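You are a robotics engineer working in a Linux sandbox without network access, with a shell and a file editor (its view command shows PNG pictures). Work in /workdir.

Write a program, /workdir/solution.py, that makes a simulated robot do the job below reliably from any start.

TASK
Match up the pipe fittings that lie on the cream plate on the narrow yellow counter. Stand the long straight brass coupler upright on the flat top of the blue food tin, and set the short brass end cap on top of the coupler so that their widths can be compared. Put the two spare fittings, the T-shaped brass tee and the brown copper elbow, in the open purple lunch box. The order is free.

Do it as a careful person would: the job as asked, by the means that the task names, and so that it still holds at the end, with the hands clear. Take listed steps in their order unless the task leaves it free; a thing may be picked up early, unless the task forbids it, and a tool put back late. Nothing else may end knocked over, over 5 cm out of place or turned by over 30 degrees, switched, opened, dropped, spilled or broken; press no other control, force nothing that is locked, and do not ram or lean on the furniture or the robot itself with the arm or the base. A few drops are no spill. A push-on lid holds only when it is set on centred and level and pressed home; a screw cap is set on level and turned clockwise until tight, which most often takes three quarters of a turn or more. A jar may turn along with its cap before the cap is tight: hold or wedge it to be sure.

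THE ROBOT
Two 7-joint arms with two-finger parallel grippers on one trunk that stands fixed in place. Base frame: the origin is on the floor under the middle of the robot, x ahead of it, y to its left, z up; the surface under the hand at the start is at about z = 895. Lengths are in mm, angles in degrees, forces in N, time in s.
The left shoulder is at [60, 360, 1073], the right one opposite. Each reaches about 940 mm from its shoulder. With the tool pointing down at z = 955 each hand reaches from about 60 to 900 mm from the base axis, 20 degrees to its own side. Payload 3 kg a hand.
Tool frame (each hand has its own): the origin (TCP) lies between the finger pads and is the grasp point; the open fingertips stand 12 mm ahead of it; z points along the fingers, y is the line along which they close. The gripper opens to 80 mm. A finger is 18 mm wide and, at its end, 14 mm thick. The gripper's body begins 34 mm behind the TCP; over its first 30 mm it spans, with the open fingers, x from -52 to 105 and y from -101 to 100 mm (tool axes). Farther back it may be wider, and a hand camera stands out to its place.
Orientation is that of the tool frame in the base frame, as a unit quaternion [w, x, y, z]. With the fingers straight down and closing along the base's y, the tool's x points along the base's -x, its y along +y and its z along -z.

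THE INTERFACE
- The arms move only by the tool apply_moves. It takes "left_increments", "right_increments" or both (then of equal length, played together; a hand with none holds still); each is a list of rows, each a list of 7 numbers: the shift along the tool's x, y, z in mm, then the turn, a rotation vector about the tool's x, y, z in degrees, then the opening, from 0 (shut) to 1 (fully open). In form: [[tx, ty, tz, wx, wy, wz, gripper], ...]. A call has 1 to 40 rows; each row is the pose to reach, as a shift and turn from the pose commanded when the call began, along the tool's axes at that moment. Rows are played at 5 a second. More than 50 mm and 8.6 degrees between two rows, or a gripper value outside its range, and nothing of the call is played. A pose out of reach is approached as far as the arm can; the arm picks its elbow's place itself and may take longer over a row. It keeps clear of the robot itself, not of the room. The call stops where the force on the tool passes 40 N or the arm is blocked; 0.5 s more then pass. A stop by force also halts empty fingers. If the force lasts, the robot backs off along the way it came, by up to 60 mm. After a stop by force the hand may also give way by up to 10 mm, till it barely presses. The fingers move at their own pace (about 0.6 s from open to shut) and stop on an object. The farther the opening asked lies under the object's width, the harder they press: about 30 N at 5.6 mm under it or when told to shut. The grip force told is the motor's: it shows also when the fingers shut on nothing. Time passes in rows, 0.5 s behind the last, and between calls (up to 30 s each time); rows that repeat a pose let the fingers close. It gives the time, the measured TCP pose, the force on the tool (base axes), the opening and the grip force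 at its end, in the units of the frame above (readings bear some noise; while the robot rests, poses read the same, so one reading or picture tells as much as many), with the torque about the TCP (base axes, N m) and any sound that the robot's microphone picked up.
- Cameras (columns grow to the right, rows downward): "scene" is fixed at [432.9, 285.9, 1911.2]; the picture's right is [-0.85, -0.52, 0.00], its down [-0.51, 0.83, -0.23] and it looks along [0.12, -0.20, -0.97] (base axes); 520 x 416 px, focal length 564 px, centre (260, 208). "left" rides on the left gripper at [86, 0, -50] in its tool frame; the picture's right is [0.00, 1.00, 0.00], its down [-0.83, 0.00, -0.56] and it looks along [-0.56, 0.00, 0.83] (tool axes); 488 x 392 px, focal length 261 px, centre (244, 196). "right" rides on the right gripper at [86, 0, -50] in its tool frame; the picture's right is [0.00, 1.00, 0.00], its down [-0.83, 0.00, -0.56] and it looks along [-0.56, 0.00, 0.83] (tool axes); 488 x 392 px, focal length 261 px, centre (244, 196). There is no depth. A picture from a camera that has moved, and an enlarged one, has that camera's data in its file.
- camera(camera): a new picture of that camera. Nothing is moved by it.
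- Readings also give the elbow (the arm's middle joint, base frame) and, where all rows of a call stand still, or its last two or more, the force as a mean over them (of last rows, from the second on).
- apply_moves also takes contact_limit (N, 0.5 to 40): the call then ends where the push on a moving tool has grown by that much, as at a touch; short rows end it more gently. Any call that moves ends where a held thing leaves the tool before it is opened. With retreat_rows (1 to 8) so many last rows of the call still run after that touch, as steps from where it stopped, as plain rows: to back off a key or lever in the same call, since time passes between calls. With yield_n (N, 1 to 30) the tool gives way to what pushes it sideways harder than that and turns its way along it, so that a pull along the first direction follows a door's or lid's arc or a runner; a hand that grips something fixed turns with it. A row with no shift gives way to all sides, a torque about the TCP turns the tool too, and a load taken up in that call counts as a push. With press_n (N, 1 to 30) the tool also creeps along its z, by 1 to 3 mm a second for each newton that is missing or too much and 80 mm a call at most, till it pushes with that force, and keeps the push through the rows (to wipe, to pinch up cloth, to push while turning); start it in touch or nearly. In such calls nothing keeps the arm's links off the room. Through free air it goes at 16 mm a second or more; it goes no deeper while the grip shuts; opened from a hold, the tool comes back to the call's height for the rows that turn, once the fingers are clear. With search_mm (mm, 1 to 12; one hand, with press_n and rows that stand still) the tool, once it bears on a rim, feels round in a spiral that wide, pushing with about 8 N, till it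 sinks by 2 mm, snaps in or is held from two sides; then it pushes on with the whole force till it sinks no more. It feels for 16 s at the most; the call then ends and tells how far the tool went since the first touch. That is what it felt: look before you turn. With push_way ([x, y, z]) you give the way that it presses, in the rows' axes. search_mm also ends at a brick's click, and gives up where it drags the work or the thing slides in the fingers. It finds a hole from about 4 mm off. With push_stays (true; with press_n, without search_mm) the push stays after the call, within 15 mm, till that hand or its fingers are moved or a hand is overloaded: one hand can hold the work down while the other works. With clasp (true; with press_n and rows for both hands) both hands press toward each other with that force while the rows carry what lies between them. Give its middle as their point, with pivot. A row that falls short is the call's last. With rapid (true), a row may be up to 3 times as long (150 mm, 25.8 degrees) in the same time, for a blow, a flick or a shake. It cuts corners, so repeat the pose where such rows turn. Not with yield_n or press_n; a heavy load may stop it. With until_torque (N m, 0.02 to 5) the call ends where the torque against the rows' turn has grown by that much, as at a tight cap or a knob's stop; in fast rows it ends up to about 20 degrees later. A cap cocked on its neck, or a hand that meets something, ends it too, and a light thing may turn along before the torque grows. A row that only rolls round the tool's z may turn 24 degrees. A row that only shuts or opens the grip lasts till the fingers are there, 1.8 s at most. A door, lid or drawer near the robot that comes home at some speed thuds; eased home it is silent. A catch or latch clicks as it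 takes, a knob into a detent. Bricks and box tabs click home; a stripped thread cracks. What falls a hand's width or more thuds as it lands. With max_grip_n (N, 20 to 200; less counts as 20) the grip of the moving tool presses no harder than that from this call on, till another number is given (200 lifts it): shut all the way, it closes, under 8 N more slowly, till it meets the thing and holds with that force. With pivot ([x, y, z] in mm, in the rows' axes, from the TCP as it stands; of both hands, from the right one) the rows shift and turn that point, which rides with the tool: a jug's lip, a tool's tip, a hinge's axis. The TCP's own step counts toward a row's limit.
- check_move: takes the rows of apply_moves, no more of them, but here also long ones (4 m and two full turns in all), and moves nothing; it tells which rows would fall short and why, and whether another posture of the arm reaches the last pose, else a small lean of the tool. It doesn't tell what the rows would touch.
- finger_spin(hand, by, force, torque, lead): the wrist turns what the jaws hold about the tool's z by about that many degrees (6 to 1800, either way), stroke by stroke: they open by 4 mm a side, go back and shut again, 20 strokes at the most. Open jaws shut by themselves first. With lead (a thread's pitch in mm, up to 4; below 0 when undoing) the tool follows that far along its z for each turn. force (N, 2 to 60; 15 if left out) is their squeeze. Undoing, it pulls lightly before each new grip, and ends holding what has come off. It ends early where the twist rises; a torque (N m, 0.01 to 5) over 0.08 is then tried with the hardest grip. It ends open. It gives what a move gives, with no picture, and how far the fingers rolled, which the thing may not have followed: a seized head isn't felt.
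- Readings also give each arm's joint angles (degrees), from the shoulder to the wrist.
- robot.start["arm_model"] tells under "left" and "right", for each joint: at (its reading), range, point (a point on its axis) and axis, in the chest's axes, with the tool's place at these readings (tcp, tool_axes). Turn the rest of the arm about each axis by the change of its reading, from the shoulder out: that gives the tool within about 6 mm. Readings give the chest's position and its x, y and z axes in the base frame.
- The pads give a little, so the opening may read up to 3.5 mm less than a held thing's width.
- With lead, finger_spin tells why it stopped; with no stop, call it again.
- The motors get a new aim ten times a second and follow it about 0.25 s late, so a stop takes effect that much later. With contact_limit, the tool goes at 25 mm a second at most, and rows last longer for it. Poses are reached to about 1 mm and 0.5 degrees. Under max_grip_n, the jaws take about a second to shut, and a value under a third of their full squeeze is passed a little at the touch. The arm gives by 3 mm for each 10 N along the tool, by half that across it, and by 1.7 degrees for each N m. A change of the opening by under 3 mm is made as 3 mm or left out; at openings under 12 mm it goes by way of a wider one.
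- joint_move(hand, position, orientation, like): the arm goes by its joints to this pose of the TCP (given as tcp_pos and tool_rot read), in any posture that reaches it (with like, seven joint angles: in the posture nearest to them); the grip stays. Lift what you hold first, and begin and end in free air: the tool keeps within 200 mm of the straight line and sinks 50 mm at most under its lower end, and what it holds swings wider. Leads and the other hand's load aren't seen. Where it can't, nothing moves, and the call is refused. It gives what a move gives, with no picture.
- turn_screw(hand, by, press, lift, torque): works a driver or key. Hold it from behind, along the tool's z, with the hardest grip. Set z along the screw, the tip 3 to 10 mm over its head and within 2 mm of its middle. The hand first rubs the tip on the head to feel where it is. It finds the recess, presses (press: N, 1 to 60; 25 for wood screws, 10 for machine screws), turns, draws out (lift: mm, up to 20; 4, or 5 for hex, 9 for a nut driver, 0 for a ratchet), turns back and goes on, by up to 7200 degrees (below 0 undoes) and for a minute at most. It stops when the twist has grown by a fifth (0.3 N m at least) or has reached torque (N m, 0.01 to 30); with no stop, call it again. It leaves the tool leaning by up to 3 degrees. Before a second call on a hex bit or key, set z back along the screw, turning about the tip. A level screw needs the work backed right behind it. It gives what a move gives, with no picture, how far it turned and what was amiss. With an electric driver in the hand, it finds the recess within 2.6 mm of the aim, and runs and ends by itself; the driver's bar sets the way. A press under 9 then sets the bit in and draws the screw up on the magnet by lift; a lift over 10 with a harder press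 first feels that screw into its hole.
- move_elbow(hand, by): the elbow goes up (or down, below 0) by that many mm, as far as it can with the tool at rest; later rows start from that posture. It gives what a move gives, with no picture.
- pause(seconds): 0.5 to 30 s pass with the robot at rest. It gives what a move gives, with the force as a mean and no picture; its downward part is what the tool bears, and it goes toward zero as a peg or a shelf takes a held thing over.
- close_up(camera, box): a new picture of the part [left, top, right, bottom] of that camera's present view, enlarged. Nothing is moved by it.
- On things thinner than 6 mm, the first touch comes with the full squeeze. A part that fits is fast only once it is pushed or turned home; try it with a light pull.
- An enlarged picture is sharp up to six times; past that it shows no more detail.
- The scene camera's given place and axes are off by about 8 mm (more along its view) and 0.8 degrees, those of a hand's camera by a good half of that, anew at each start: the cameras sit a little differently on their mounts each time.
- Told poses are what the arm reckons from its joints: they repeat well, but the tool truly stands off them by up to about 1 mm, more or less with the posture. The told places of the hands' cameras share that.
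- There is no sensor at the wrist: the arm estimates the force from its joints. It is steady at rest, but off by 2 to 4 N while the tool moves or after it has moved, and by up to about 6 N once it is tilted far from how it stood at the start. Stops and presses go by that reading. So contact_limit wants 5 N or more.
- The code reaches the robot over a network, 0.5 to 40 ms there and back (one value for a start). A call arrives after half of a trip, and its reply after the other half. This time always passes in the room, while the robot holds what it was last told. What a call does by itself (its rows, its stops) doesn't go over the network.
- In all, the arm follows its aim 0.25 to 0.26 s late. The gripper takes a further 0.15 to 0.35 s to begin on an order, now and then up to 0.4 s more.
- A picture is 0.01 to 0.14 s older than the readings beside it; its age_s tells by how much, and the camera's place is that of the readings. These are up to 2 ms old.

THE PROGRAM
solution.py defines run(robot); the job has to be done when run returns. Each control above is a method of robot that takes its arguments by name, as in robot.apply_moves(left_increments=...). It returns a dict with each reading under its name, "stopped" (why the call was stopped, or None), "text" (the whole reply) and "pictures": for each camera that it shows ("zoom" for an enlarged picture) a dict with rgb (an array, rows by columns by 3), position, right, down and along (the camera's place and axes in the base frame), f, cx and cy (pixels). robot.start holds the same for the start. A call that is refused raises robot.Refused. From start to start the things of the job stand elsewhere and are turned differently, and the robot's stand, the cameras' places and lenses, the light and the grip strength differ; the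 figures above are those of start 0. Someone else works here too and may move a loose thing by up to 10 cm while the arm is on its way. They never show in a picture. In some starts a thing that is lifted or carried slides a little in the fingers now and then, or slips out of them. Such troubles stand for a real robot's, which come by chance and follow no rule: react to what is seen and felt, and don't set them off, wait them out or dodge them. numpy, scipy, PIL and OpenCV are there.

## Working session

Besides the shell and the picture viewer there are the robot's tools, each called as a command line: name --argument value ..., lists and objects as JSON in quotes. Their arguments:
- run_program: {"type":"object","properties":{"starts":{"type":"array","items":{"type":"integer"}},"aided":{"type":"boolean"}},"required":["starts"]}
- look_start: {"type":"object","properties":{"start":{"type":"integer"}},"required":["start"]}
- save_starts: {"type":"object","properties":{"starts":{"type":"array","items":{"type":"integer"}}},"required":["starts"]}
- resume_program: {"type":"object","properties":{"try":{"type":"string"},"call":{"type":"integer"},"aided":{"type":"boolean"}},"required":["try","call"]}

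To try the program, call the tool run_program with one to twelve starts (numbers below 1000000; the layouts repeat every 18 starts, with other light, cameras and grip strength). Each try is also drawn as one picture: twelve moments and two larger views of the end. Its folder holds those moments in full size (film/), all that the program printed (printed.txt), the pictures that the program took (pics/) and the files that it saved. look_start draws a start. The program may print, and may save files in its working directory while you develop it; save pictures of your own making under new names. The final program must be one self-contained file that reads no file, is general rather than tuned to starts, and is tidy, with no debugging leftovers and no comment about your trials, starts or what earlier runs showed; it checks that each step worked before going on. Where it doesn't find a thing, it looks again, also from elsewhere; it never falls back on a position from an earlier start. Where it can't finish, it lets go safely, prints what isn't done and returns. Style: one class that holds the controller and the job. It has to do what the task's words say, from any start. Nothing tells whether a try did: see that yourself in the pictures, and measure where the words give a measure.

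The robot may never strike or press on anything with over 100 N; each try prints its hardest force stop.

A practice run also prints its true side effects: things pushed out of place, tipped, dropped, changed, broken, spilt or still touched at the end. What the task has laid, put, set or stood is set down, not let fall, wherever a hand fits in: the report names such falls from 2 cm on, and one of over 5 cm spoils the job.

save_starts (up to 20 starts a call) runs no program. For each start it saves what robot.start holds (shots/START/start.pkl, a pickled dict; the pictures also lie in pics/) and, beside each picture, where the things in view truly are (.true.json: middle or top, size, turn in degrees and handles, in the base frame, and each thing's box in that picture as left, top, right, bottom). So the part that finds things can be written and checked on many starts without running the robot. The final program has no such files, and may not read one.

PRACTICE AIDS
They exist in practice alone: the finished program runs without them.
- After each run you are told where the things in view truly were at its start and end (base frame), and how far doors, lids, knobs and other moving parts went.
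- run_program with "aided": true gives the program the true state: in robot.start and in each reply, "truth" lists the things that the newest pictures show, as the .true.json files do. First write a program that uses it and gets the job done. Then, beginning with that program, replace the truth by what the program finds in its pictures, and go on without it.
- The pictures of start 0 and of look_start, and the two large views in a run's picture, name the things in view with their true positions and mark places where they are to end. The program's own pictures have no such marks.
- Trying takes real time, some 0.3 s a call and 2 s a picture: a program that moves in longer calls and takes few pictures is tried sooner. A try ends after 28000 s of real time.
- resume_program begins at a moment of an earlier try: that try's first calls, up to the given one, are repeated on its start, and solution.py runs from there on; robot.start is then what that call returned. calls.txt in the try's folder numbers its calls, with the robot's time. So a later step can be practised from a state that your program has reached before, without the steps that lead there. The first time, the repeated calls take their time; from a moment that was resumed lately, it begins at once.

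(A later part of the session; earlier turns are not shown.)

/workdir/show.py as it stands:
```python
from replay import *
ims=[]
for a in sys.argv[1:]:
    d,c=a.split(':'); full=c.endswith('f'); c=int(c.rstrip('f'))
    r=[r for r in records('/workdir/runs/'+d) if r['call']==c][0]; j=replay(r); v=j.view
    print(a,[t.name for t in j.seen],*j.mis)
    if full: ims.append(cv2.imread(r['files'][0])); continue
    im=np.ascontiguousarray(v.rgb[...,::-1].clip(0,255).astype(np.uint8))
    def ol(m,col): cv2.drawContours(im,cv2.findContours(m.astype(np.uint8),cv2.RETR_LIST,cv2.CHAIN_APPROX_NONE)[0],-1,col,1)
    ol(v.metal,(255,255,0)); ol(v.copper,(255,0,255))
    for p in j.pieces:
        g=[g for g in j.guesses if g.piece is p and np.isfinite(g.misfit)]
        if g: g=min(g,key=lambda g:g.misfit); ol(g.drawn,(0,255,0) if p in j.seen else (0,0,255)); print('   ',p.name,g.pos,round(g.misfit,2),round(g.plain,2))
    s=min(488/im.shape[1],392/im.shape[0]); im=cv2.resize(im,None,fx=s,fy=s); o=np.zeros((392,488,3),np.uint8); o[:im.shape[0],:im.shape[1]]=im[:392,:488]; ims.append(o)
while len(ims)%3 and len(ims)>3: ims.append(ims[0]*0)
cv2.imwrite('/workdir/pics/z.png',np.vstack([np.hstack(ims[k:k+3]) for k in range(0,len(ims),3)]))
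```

run_program --starts '[8,11,3,12,17]' --aided true

```text
start 8: the program ran to its end; ended at 329 s after 330 calls; force stops 0; side effects: stop end was dropped, not set down; elbow was dropped, not set down; pipe elbow was let fall 7 cm into its place; picture: runs/014_start8/film.png
truly, at the start (base frame, mm): pipe coupler middle [665.0, 40.0, 921.0], turned 0.0 degrees; food tin middle [633.0, -226.0, 945.0], turned 179.0 degrees; pipe cap middle [585.0, 40.0, 909.0], turned 2.0 degrees; pipe tee middle [598.0, -28.0, 911.0], turned 0.0 degrees; lunch box middle [604.0, 245.0, 919.0], turned 154.0 degrees; pipe elbow middle [661.0, -30.0, 909.0], turned 0.0 degrees; right hutch door middle [765.0, -418.0, 1199.0], slid to 0.0 (shut 0.0, open 500.0); left hutch door middle [776.0, 147.0, 1199.0], slid to 0.0 (shut 0.0, open 500.0); enamel plate middle [624.0, 0.0, 907.0], turned 0.0 degrees; water carboy middle [624.0, -615.0, 1110.0], turned -75.0 degrees; dish paste tub middle [705.0, 512.0, 968.0], turned -70.0 degrees; dish soap bottle middle [785.0, 538.0, 1026.0], turned 0.0 degrees
truly, at the end (base frame, mm): pipe coupler middle [633.0, -225.0, 1016.0], turned -61.0 degrees; food tin middle [633.0, -226.0, 945.0], turned 179.0 degrees; pipe cap middle [653.0, -168.0, 909.0], turned -123.0 degrees; pipe tee middle [582.0, 223.0, 920.0], turned -180.0 degrees; lunch box middle [602.0, 255.0, 919.0], turned 150.0 degrees; pipe elbow middle [701.0, 176.0, 904.0], turned -32.0 degrees; right hutch door middle [765.0, -418.0, 1199.0], slid to 0.0 (shut 0.0, open 500.0); left hutch door middle [776.0, 147.0, 1199.0], slid to 0.0 (shut 0.0, open 500.0); water carboy middle [624.0, -615.0, 1110.0], turned -75.0 degrees; dish paste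 tub middle [705.0, 512.0, 968.0], turned -70.0 degrees; dish soap bottle middle [785.0, 538.0, 1026.0], turned 0.0 degrees; enamel plate middle [625.0, -3.0, 907.0], turned 0.0 degrees
truly, parts that move: right hutch door slides from 0 (shut) to 500 (open) mm: 0 at the start, 0 to 0 on the way, 0 at the end; left hutch door slides from 0 (shut) to 500 (open) mm: 0 at the start, 0 to 0 on the way, 0 at the end; counter drawer slides from 0 (shut) to 312 (open) mm: 45 at the start, 45 to 45 on the way, 45 at the end
coupler: it slipped out of the fingers
cap: it slipped out of the fingers
cap: it lies where the hands cannot take it
tee: it slipped out of the fingers
elbow: it slipped out of the fingers
elbow: it lies where the hands cannot take it
cap: it lies where the hands cannot take it
elbow: it lies where the hands cannot take it
cap: it lies where the hands cannot take it
elbow: it lies where the hands cannot take it
Not done: the cap is not on the coupler.
Not done: the elbow is not in the box.
calls 330 time 328.6

start 11: the program ran to its end; ended at 464 s after 420 calls; force stops 1, the hardest at 40 N; side effects: elbow was dropped, not set down; pipe tee was let fall 5 cm into its place; pipe elbow was let fall 7 cm into its place; picture: runs/014_start11/film.png
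truly, at the start (base frame, mm): pipe coupler middle [715.0, 40.0, 921.0], turned 0.0 degrees; food tin middle [690.0, -324.0, 945.0], turned 145.0 degrees; pipe cap middle [635.0, 40.0, 909.0], turned 2.0 degrees; pipe tee middle [648.0, -28.0, 911.0], turned 0.0 degrees; lunch box middle [649.0, 218.0, 920.0], turned -77.0 degrees; pipe elbow middle [711.0, -30.0, 909.0], turned 0.0 degrees; left hutch door middle [826.0, 147.0, 1199.0], slid to 0.0 (shut 0.0, open 500.0); right hutch door middle [815.0, -418.0, 1199.0], slid to 0.0 (shut 0.0, open 500.0); enamel plate middle [674.0, 0.0, 907.0], turned 0.0 degrees; water carboy middle [674.0, -615.0, 1110.0], turned -75.0 degrees; shelf cloth middle [851.0, -124.0, 1506.0], its own corners [[786.0, -185.0, 1438.0], [957.0, -191.0, 1521.0], [964.0, -70.0, 1521.0], [790.0, -66.0, 1443.0]], 80% lying open
truly, at the end (base frame, mm): pipe coupler middle [691.0, -324.0, 1016.0], turned -90.0 degrees; food tin middle [690.0, -324.0, 945.0], turned 145.0 degrees; pipe cap middle [696.0, -139.0, 909.0], turned -6.0 degrees; pipe tee middle [736.0, 145.0, 906.0], turned -13.0 degrees; lunch box middle [649.0, 218.0, 920.0], turned -77.0 degrees; pipe elbow middle [749.0, 98.0, 911.0], turned 157.0 degrees; right hutch door middle [815.0, -418.0, 1199.0], slid to 0.0 (shut 0.0, open 500.0); left hutch door middle [826.0, 147.0, 1199.0], slid to 0.0 (shut 0.0, open 500.0); water carboy middle [674.0, -615.0, 1110.0], turned -75.0 degrees; dish paste tub middle [755.0, 512.0, 968.0], turned -70.0 degrees
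truly, parts that move: left hutch door slides from 0 (shut) to 500 (open) mm: 0 at the start, 0 to 0 on the way, 0 at the end; right hutch door slides from 0 (shut) to 500 (open) mm: 0 at the start, 0 to 0 on the way, 0 at the end; counter drawer slides from 0 (shut) to 312 (open) mm: 45 at the start, 45 to 45 on the way, 45 at the end
coupler: it slipped out of the fingers
cap: it slipped out of the fingers
cap: it is no longer where it was
cap: it is no longer where it was
tee: it slipped out of the fingers
elbow: it slipped out of the fingers
elbow: it lies where the hands cannot take it
cap: it is no longer where it was
cap: it is no longer where it was
cap: it is no longer where it was
cap: it is no longer where it was
elbow: it lies where the hands cannot take it
cap: it is no longer where it was
cap: it is no longer where it was
cap: it is no longer where it was
cap: it is no longer where it was
elbow: it lies where the hands cannot take it
Not done: the cap is not on the coupler.
Not done: the tee is not in the box.
Not done: the elbow is not in the box.
calls 420 time 463.8

start 3: the program ran to its end; ended at 377 s after 393 calls; force stops 0; side effects: pipe tee was let fall 3 cm into its place; pipe elbow was let fall 3 cm into its place; picture: runs/014_start3/film.png
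truly, at the start (base frame, mm): pipe coupler middle [765.0, -10.0, 921.0], turned 0.0 degrees; food tin middle [739.0, -266.0, 945.0], turned 13.0 degrees; pipe cap middle [685.0, -10.0, 909.0], turned 2.0 degrees; pipe tee middle [698.0, -78.0, 911.0], turned 0.0 degrees; lunch box middle [690.0, 222.0, 919.0], turned -17.0 degrees; pipe elbow middle [761.0, -80.0, 909.0], turned 0.0 degrees; right hutch door middle [865.0, -468.0, 1199.0], slid to 0.0 (shut 0.0, open 500.0); left hutch door middle [876.0, 97.0, 1199.0], slid to 0.0 (shut 0.0, open 500.0); enamel plate middle [724.0, -50.0, 907.0], turned 0.0 degrees; shelf cloth middle [901.0, -174.0, 1506.0], its own corners [[836.0, -235.0, 1438.0], [1007.0, -241.0, 1521.0], [1014.0, -120.0, 1521.0], [840.0, -116.0, 1443.0]], 80% lying open; water carboy middle [724.0, -665.0, 1110.0], turned -75.0 degrees
truly, at the end (base frame, mm): pipe coupler middle [798.0, -195.0, 907.0], turned 28.0 degrees; food tin middle [739.0, -266.0, 945.0], turned 13.0 degrees; pipe cap middle [685.0, -11.0, 909.0], turned 2.0 degrees; pipe tee middle [764.0, 123.0, 906.0], turned -13.0 degrees; lunch box middle [690.0, 222.0, 919.0], turned -17.0 degrees; pipe elbow middle [660.0, 90.0, 911.0], turned 30.0 degrees; right hutch door middle [865.0, -468.0, 1199.0], slid to 0.0 (shut 0.0, open 500.0); dish paste tub middle [805.0, 462.0, 968.0], turned -70.0 degrees; left hutch door middle [876.0, 97.0, 1199.0], slid to 0.0 (shut 0.0, open 500.0)
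truly, parts that move: right hutch door slides from 0 (shut) to 500 (open) mm: 0 at the start, 0 to 0 on the way, 0 at the end; left hutch door slides from 0 (shut) to 500 (open) mm: 0 at the start, 0 to 0 on the way, 0 at the end; counter drawer slides from 0 (shut) to 312 (open) mm: 45 at the start, 45 to 45 on the way, 45 at the end
coupler: it slipped out of the fingers
coupler: it lies where the hands cannot take it
tee: it slipped out of the fingers
elbow: it slipped out of the fingers
elbow: it is no longer where it was
elbow: it is no longer where it was
coupler: it lies where the hands cannot take it
tee: the fingers did not come round it
tee: the fingers did not come round it
tee: the fingers did not come round it
tee: the fingers did not come round it
elbow: it is no longer where it was
elbow: it is no longer where it was
elbow: it is no longer where it was
elbow: it is no longer where it was
coupler: it lies where the hands cannot take it
tee: the fingers did not come round it
tee: the fingers did not come round it
tee: the fingers did not come round it
tee: the fingers did not come round it
elbow: no way to take it
elbow: it is no longer where it was
elbow: it is no longer where it was
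Not done: the coupler is not on the tin.
Not done: the cap is not on the coupler.
Not done: the tee is not in the box.
Not done: the elbow is not in the box.
calls 393 time 377.0

start 12: the program ran to its end; ended at 499 s after 409 calls; force stops 0; side effects: stop end was dropped, not set down; tee was dropped, not set down; pipe tee was let fall 6 cm into its place; picture: runs/014_start12/film.png
truly, at the start (base frame, mm): pipe coupler middle [715.0, 40.0, 921.0], turned 0.0 degrees; food tin middle [679.0, -237.0, 945.0], turned 144.0 degrees; pipe cap middle [635.0, 40.0, 909.0], turned 2.0 degrees; pipe tee middle [648.0, -28.0, 911.0], turned 0.0 degrees; lunch box middle [720.0, 277.0, 919.0], turned -5.0 degrees; pipe elbow middle [711.0, -30.0, 909.0], turned 0.0 degrees; left hutch door middle [826.0, 147.0, 1199.0], slid to 0.0 (shut 0.0, open 500.0); right hutch door middle [815.0, -418.0, 1199.0], slid to 0.0 (shut 0.0, open 500.0); enamel plate middle [674.0, 0.0, 907.0], turned 0.0 degrees; dish paste tub middle [755.0, 512.0, 968.0], turned -70.0 degrees; shelf cloth middle [851.0, -124.0, 1506.0], its own corners [[786.0, -185.0, 1438.0], [957.0, -191.0, 1521.0], [964.0, -70.0, 1521.0], [790.0, -66.0, 1443.0]], 80% lying open; dish soap bottle middle [835.0, 538.0, 1026.0], turned 0.0 degrees; water carboy middle [674.0, -615.0, 1110.0], turned -75.0 degrees
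truly, at the end (base frame, mm): pipe coupler middle [680.0, -237.0, 1016.0], turned 30.0 degrees; food tin middle [679.0, -237.0, 945.0], turned 144.0 degrees; pipe cap middle [716.0, -177.0, 904.0], turned 37.0 degrees; pipe tee middle [731.0, 149.0, 906.0], turned 2.0 degrees; lunch box middle [713.0, 277.0, 919.0], turned -5.0 degrees; pipe elbow middle [710.0, 242.0, 915.0], turned 102.0 degrees; right hutch door middle [815.0, -418.0, 1199.0], slid to 0.0 (shut 0.0, open 500.0); left hutch door middle [826.0, 147.0, 1199.0], slid to 0.0 (shut 0.0, open 500.0); water carboy middle [674.0, -615.0, 1110.0], turned -75.0 degrees
truly, parts that move: left hutch door slides from 0 (shut) to 500 (open) mm: 0 at the start, 0 to 0 on the way, 0 at the end; right hutch door slides from 0 (shut) to 500 (open) mm: 0 at the start, 0 to 0 on the way, 0 at the end; counter drawer slides from 0 (shut) to 312 (open) mm: 45 at the start, 45 to 45 on the way, 45 at the end
coupler: it slipped out of the fingers
cap: it slipped out of the fingers
cap: it lies where the hands cannot take it
tee: it slipped out of the fingers
elbow: it slipped out of the fingers
cap: it lies where the hands cannot take it
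cap: it lies where the hands cannot take it
Not done: the cap is not on the coupler.
Not done: the tee is not in the box.
calls 409 time 499.0

start 17: the program ran to its end; ended at 441 s after 427 calls; force stops 0; side effects: tee was dropped, not set down; pipe tee was let fall 6 cm into its place; pipe elbow was let fall 3 cm into its place; picture: runs/014_start17/film.png
truly, at the start (base frame, mm): pipe coupler middle [715.0, 90.0, 921.0], turned 0.0 degrees; food tin middle [608.0, -214.0, 945.0], turned 20.0 degrees; pipe cap middle [635.0, 90.0, 909.0], turned 2.0 degrees; pipe tee middle [648.0, 22.0, 911.0], turned 0.0 degrees; lunch box middle [670.0, 281.0, 919.0], turned 168.0 degrees; pipe elbow middle [711.0, 20.0, 909.0], turned 0.0 degrees; left hutch door middle [826.0, 197.0, 1199.0], slid to 0.0 (shut 0.0, open 500.0); right hutch door middle [815.0, -368.0, 1199.0], slid to 0.0 (shut 0.0, open 500.0); enamel plate middle [674.0, 50.0, 907.0], turned 0.0 degrees; dish paste tub middle [755.0, 562.0, 968.0], turned -70.0 degrees; water carboy middle [674.0, -565.0, 1110.0], turned -75.0 degrees
truly, at the end (base frame, mm): pipe coupler middle [608.0, -214.0, 1016.0], turned -30.0 degrees; food tin middle [608.0, -214.0, 945.0], turned 20.0 degrees; pipe cap middle [607.0, -214.0, 1046.0], turned -75.0 degrees; pipe tee middle [737.0, 215.0, 915.0], turned -13.0 degrees; lunch box middle [669.0, 281.0, 919.0], turned 167.0 degrees; pipe elbow middle [749.0, 162.0, 913.0], turned -5.0 degrees; right hutch door middle [815.0, -368.0, 1199.0], slid to 0.0 (shut 0.0, open 500.0); water carboy middle [674.0, -565.0, 1110.0], turned -75.0 degrees; left hutch door middle [826.0, 197.0, 1199.0], slid to 0.0 (shut 0.0, open 500.0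); enamel plate middle [674.0, 49.0, 907.0], turned 0.0 degrees
truly, parts that move: left hutch door slides from 0 (shut) to 500 (open) mm: 0 at the start, 0 to 0 on the way, 0 at the end; right hutch door slides from 0 (shut) to 500 (open) mm: 0 at the start, 0 to 0 on the way, 0 at the end; counter drawer slides from 0 (shut) to 312 (open) mm: 45 at the start, 45 to 45 on the way, 45 at the end
coupler: it slipped out of the fingers
cap: it slipped out of the fingers
tee: it slipped out of the fingers
elbow: it slipped out of the fingers
elbow: it lies where the hands cannot take it
coupler: it lies where the hands cannot take it
tee: it lies where the hands cannot take it
elbow: it lies where the hands cannot take it
tee: it lies where the hands cannot take it
elbow: it lies where the hands cannot take it
Not done: the tee is not in the box.
Not done: the elbow is not in the box.
calls 427 time 440.8
```

```bash
cd /workdir; python3 ev.py 014 60 | grep -v 'slipped\|no longer\|cannot take\|come round' | cut -c1-210 | uniq; python3 replay.py '014_*' | grep -v "inf'\] @$" | cut -c1-170
```

```text
014_start3 cour couX teel> teel teeX elbl> elbl elbl elbl couX teel teel teel teel elbl elbl elbl elbl couX teel teel teel teel elbl elbl elbl elbX
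     FAIL-TEST drop coupler [ 779.5 -160.9  970.8   32.4   11.9]
     FAIL-NUDGE coupler[ 797.7 -193.7  908.2]t90e[-0.3  1.3  1.2]T90 None
     FAIL-TEST drop tee [741.4  74.5 970.1 -29.5  12. ]
     err tee [12.7 -6.3 -1.9] @93
     FAIL-NUDGE tee[765.7  68.7 915.1]t75e[12.7 -6.3 -1.9]T46 (array([765.7,  68.7, 947.1,   0. ,   0. ]), array([14.2, 53.1,  0. ,  0. ,  0. ]))
     FAIL-TEST drop elbow [708.4  71.6 957.8  14.7  11.8]
     FAIL-NUDGE coupler[ 798.6 -194.2  907.6]t91e[0.6 0.8 0.6]T90 None
     FAIL-NUDGE coupler[ 798.3 -194.4  907.8]t91e[0.3 0.6 0.8]T90 None
     FAIL elbow no way to take it
     err elbow [ 3.6 -5.9 -6.4] @359
     FAIL-NUDGE elbow[665.1  67.1 913.5]t69e[-0.9  0.1  2.5]T90 (array([665.1,  67.1, 941.4,   0. ,   0. ]), array([-6.5, 24.1,  0. ,  0. ,  0. ]))
014_start8 cour cour> cour capr> capr capX teel> teel teel elbl> elbl elbX capX elbX capX elbX
     FAIL-TEST drop coupler [ 634.2 -123.1  990.8   30.8   11.9]
     FAIL-TEST drop cap [ 627.1 -121.4 1032.    17.6   12. ]
     FAIL-NUDGE cap[ 655.7 -166.9  909.4]t89e[2.7 1.1 0.4]T90 None
     FAIL-TEST drop tee [615.8 138.1 980.5  -1.   11.5]
     FAIL-TEST drop elbow [616.1 123.8 985.    0.6  12.1]
     FAIL-NUDGE elbow[698.8 175.6 904. ]t179e[-2.2 -0.4 -0. ]T180 None
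     FAIL-NUDGE cap[ 655.3 -167.6  909.1]t91e[2.3 0.4 0.1]T90 None
     FAIL-NUDGE elbow[700.3 174.5 903.7]t179e[-0.7 -1.5 -0.3]T180 None
     FAIL-NUDGE cap[ 655.6 -167.6  909.1]t91e[2.6 0.4 0.1]T90 None
     FAIL-NUDGE elbow[699.9 175.  903.6]t179e[-1.1 -1.  -0.4]T180 None
014_start11 cour cour> cour capr> capr capr capr teel> teel teeX elbl> elbl elbX capr capr capr capr teeX teeX elbX capr capr capr capr teeX teeX elbX
     FAIL-TEST drop coupler [ 714.5 -124.5  985.3  -31.6   12.4]
     FAIL-TEST drop cap [ 702.4 -125.   952.9  -12.9   12. ]
     FAIL-TEST drop tee [729.1 127.  961.2 -12.8  12.4]
     FAIL-NUDGE tee[719.4 129.9 905.7]t1e[ 0.4 -0.1 -0.3] (array([719.4, 129.9, 928.5,   0. ,   0. ]), array([21.7, 12.5,  0. ,  0. ,  0. ]))
     FAIL-TEST drop elbow [726.6 119.  989.9 -32.6  12. ]
     FAIL-NUDGE elbow[750.8  99.9 910.6]t90e[ 0.8 -0.1 -0.4]T90 None
     FAIL-NUDGE tee[739.8 140.2 905.8]t2e[ 0.8  0.2 -0.2] (array([739.8, 140.2, 929.1,   0. ,   0. ]), array([-24.1,   6.5,   0. ,   0. ,   0. ]))
     FAIL-NUDGE tee[716.5 146.9 904.9]t2e[ 0.5  0.9 -1.1] (array([716.5, 146.9, 928.1,   0. ,   0. ]), array([25.,  0.,  0.,  0.,  0.]))
     337 338.4 l 9 [740.  146.5 929.2   0.   -0. ] op 0.0 3.5 F [-1.2, 0.9, 2.2]  stopped in row 9 (left hand): the force on the tool passed its limit at 40 N (the readings are from after the  
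     FAIL-NUDGE elbow[750.8  99.9 910.6]t90e[ 0.8 -0.1 -0.4]T90 None
     FAIL-NUDGE tee[737.6 145.8 905.8]t3e[-0.4 -0.2 -0.2] (array([737.6, 145.8, 929.4,   0. ,   0. ]), array([-24.1,  -6.5,   0. ,   0. ,   0. ]))
     FAIL-NUDGE tee[714.8 139.9 905.2]t2e[ 0.8 -0.1 -0.8] (array([714.8, 139.9, 928.3,   0. ,   0. ]), array([24.1,  6.5,  0. ,  0. ,  0. ]))
     FAIL-NUDGE elbow[750.8  99.9 910.6]t90e[ 1.8  1.9 -0.4]T90 None
014_start12 cour cour> cour capr> capr capX teel> teel teeX elbl> elbl elbX capX teeX teeX elbX elbX capX teeX teeX elbl
     FAIL-TEST drop coupler [ 656.8 -133.   991.    13.4   11.7]
     FAIL-TEST drop cap [ 688.2 -124.2 1028.   -13.3   12.1]
     FAIL-NUDGE cap[ 712.7 -176.7  909.4]t179e[-3.3  0.3  5.4]T180 None
     FAIL-TEST drop tee [710.1 122.3 983.9 -27.3  12. ]
     FAIL-NUDGE tee[744.1 166.7 905.6]t3e[-0.9 -1.3 -0.4]T180 (array([744.1, 166.7, 929. ,   0. ,   0. ]), array([-12.5, -21.7,   0. ,   0. ,   0. ]))
     FAIL-TEST drop elbow [672.  123.1 960.3  21.9  12.1]
     FAIL-NUDGE elbow[665.5 185.8 910.6]t90e[-0.5 -2.2 -0.4]T91 (array([665.5, 185.8, 937.4,  60. ,   0. ]), array([-47.6, -27.5,   0. ,   0. ,   0. ]))
     FAIL-NUDGE cap[ 716.1 -177.4  905.9]t179e[ 0.1 -0.4  1.9]T180 None
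     FAIL-NUDGE tee[733.8 146.6 904.9]t2e[-0.2 -1.4 -1.1]T180 (array([733.8, 146.6, 928.1,   0. ,   0. ]), array([-25.,   0.,   0.,   0.,   0.]))
     FAIL-NUDGE tee[711.6 146.4 904.9]t2e[-0.4 -0.6 -1.1]T180 (array([711.6, 146.4, 928.1,   0. ,   0. ]), array([25.,  0.,  0.,  0.,  0.]))
     FAIL-NUDGE elbow[665.8 182.3 910.3]t91e[-0.2 -0.7 -0.7]T90 (array([665.8, 182.3, 937.1, -90. ,   0. ]), array([-28.3, -28.3,   0. ,   0. ,   0. ]))
     FAIL-NUDGE elbow[665.9 182.3 910.1]t91e[-0.1 -0.7 -0.9]T90 (array([665.9, 182.3, 936.9, -90. ,   0. ]), array([-47.6, -27.5,   0. ,   0. ,   0. ]))
     FAIL-NUDGE cap[ 716.  -177.1  905.9]t179e[ 0.  -0.1  1.9]T180 None
     FAIL-NUDGE tee[732.1 146.3 904.8]t3e[ 0.1 -1.7 -1.2]T180 (array([732.1, 146.3, 928. ,   0. ,   0. ]), array([-24.1,   6.5,   0. ,   0. ,   0. ]))
     FAIL-NUDGE tee[709.6 153.  904.9]t2e[ 0.6 -1.  -1.1]T180 (array([709.6, 153. , 928.1,   0. ,   0. ]), array([24.1, -6.5,  0. ,  0. ,  0. ]))
014_start17 cour cour> cour capr> capr capX teel> teel teeX elbl> elbl elbX couX capr> capr teeX teeX elbX teeX elbX
     FAIL-TEST drop coupler [741.8 -70.7 956.6  -6.8  12.3]
     FAIL-TEST drop cap [692.7 -74.5 971.2  27.8  12.1]
     FAIL-NUDGE cap[719.5 -83.5 908.8]t90e[-0.5  0.5 -0.2]T90 (array([719.5, -83.5, 934.3,   0. ,   0. ]), array([-10.4, -38.6,   0. ,   0. ,   0. ]))
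     FAIL-TEST drop tee [742.  159.1 979.5 -12.9  11.8]
     err tee [ 9.2 -2.6 -2.8] @214
     FAIL-NUDGE tee[746.2 164.4 912.2]t82e[ 9.2 -2.6 -2.8]T90 (array([746.2, 164.4, 952.1,   0. ,   0. ]), array([ 0., 25.,  0.,  0.,  0.]))
     FAIL-TEST drop elbow [721.1 176.2 977.   29.4  11.8]
     err coupler [ 146.4  405.2 -109. ] @277
     FAIL-NUDGE elbow[749.  162.2 913.4]t90e[0.  0.2 0.4]T90 None
     FAIL-NUDGE coupler[754.4 191.2 907. ]t90e[ 146.4  405.2 -109. ] None
     377 358.8 r 12 [ 599.8 -214.9 1057.1   -0.5   64.2] op 30.6 44.2 F [2.2, -0.4, 0.4] 6  ['right hand out of reach, approached as far as the arm can: row 6 (row 6: joint 6 at its end (1 is at the should
     err tee [ 9.2 -1.6 -2.8] @404
     FAIL-NUDGE tee[746.2 189.4 912.2]t82e[ 9.2 -1.6 -2.8]T90 (array([746.2, 189.4, 952.1,   0. ,   0. ]), array([ 0., 25.,  0.,  0.,  0.]))
     err tee [ 9.2 -0.6 -2.8] @416
     FAIL-NUDGE tee[746.2 214.4 912.2]t82e[ 9.2 -0.6 -2.8]T90 None
     FAIL-NUDGE elbow[749.3 162.3 913.7]t91e[0.3 0.3 0.7]T90 None
     err tee [ 9.2 -0.6 -2.8] @421
     FAIL-NUDGE tee[746.2 214.4 912.2]t82e[ 9.2 -0.6 -2.8]T90 None
     FAIL-NUDGE elbow[749.3 162.3 913.7]t91e[0.3 0.3 0.7]T90 None
342 views 385 visible 59 missed 7 wrong; time 0.2 1.5
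10 x MISS 014_start11 147 cap [ 696. -139.  909.] 90 ['capinf', 'capinf', 'capinf', 'capinf', 'capinf'] @ 157 283 294 304 315
2 x MISS 014_start11 147 tee [648. -29. 911.] 0 ['teeinf', 'teeinf', 'teeinf'] @ 157
3 x MISS 014_start11 147 elbow [711. -30. 909.] 0 ['elbinf', 'elbinf', 'elbinf'] @ 157 199
1 x MISS 014_start12 37 coupler [ 659. -133.  916.] 0 [] @
3 x MISS 014_start12 196 tee [745. 168. 906.] 180 [] @ 199 202
1 x MISS 014_start17 144 cap [720. -84. 909.] 90 ['cap0.75', 'cap0.65'] @
2 x MISS 014_start17 208 tee [737. 167. 915.] 90 ['tee0.63', 'tee0.32', 'tee0.46'] @ 211
4 x WRONG 014_start17 214 tee [ 9. -3. -3.] 90 @ 404 416 421
11 x MISS 014_start17 274 tee [737. 191. 915.] 90 ['tee0.68'] @ 277 281 285 288 291
1 x MISS 014_start17 274 elbow [749. 162. 913.] 90 [] @
1 x WRONG 014_start17 277 coupler [ 146.  405. -109.] 0 @
1 x MISS 014_start3 90 tee [753.  75. 917.] 46 [] @
1 x WRONG 014_start3 93 tee [13. -6. -2.] 46 @
17 x MISS 014_start3 154 elbow [666.  67. 911.] 90 [] @ 163 166 175 237 246
1 x WRONG 014_start3 359 elbow [ 4. -6. -6.] 90 @
1 x MISS 014_start8 38 coupler [ 656. -146.  907.] 90 [] @
```

```bash
cd /workdir; grep -B7 -m2 'come round' runs/014_start3/log.txt | cut -c1-200; python3 show.py 014_start11:147 014_start11:157 014_start3:154 014_start3:163 014_start3:166 014_start17:211
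```

```text
188 190.8 l 14 [766.4 122.5 978.1 -13.    6.1] op 51.0 0.0 F [0.9, 1.0, -0.7]   
189 191.8 l 2 [765.1 122.5 946.8 -13.    6.3] op 51.0 0.1 F [-0.1, 0.2, 0.8]   
190   SEE tee[766.  122.3 905.9]t1e[ 2.  -0.7 -0.1]T180 | tee0.07
191 192.6 l 1 [765.5 122.4 941.5 -13.4   5.6] op 51.0 0.0 F [0.5, -0.2, 0.2]   
192 194.3 l 6 [765.2 122.4 912.4 -13.4   6.1] op 51.0 0.0 F [1.0, -0.1, 0.1] 8  
193   SEE | teeinf
194 195.4 l 3 [766.1 122.5 947.8 -13.5   6.2] op 51.0 0.0 F [1.4, 0.7, -0.9]   
FAIL tee the fingers did not come round it
--
WAY tee left None 0.1s
202 198.5 l 3 [764.2 123.  946.5 -13.3   5.7] op 51.0 0.1 F [1.0, 0.5, -0.4]   
203   SEE tee[765.1 123.3 905.8]t1e[ 1.1  0.3 -0.2]T180 | tee0.07
204 199.3 l 1 [764.  123.1 942.4 -13.2   6.4] op 51.0 0.1 F [1.1, 1.0, -0.1]   
205 201.2 l 7 [764.7 123.9 911.4 -13.2   5.9] op 51.0 0.1 F [0.5, 1.3, 0.6] 8  
206   SEE | teeinf
207 202.4 l 3 [764.5 123.6 946.2 -13.2   5.8] op 51.0 0.0 F [0.0, 0.1, -1.4]   
FAIL tee the fingers did not come round it
014_start11:147 [] capinf teeinf elbinf couinf couinf couinf capinf capinf capinf capinf capinf teeinf teeinf elbinf elbinf
014_start11:157 [] capinf teeinf elbinf couinf couinf capinf capinf capinf capinf capinf teeinf teeinf elbinf elbinf
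014_start3:154 []
014_start3:163 ['cap'] cap0.18 elb0.84 elb0.40 elbinf elbinf elb0.74 elb0.47 elb0.51
    cap [685.6 -10.9 908.5] 0.18 0.58
    elbow [668.   64.3 909.9] 0.6 1.0
014_start3:166 ['box'] elb0.58 elb0.73 elb0.59 elb0.58 elb0.51 elb0.47 elb0.52 elb0.59 elb0.60 elb0.72 elb0.47
    elbow [665.6  64.1 913.3] 0.58 1.0
014_start17:211 ['plate', 'box'] tee0.66 elbinf cou0.65 cou0.44 cap0.55 cap0.53 tee0.91 tee0.51 tee0.31
    coupler [757.1 167.5 906.7] 0.64 0.91
    cap [741.3 166.9 909. ] 0.73 0.73
    tee [749.  169.2 911.9] 0.51 1.0
```

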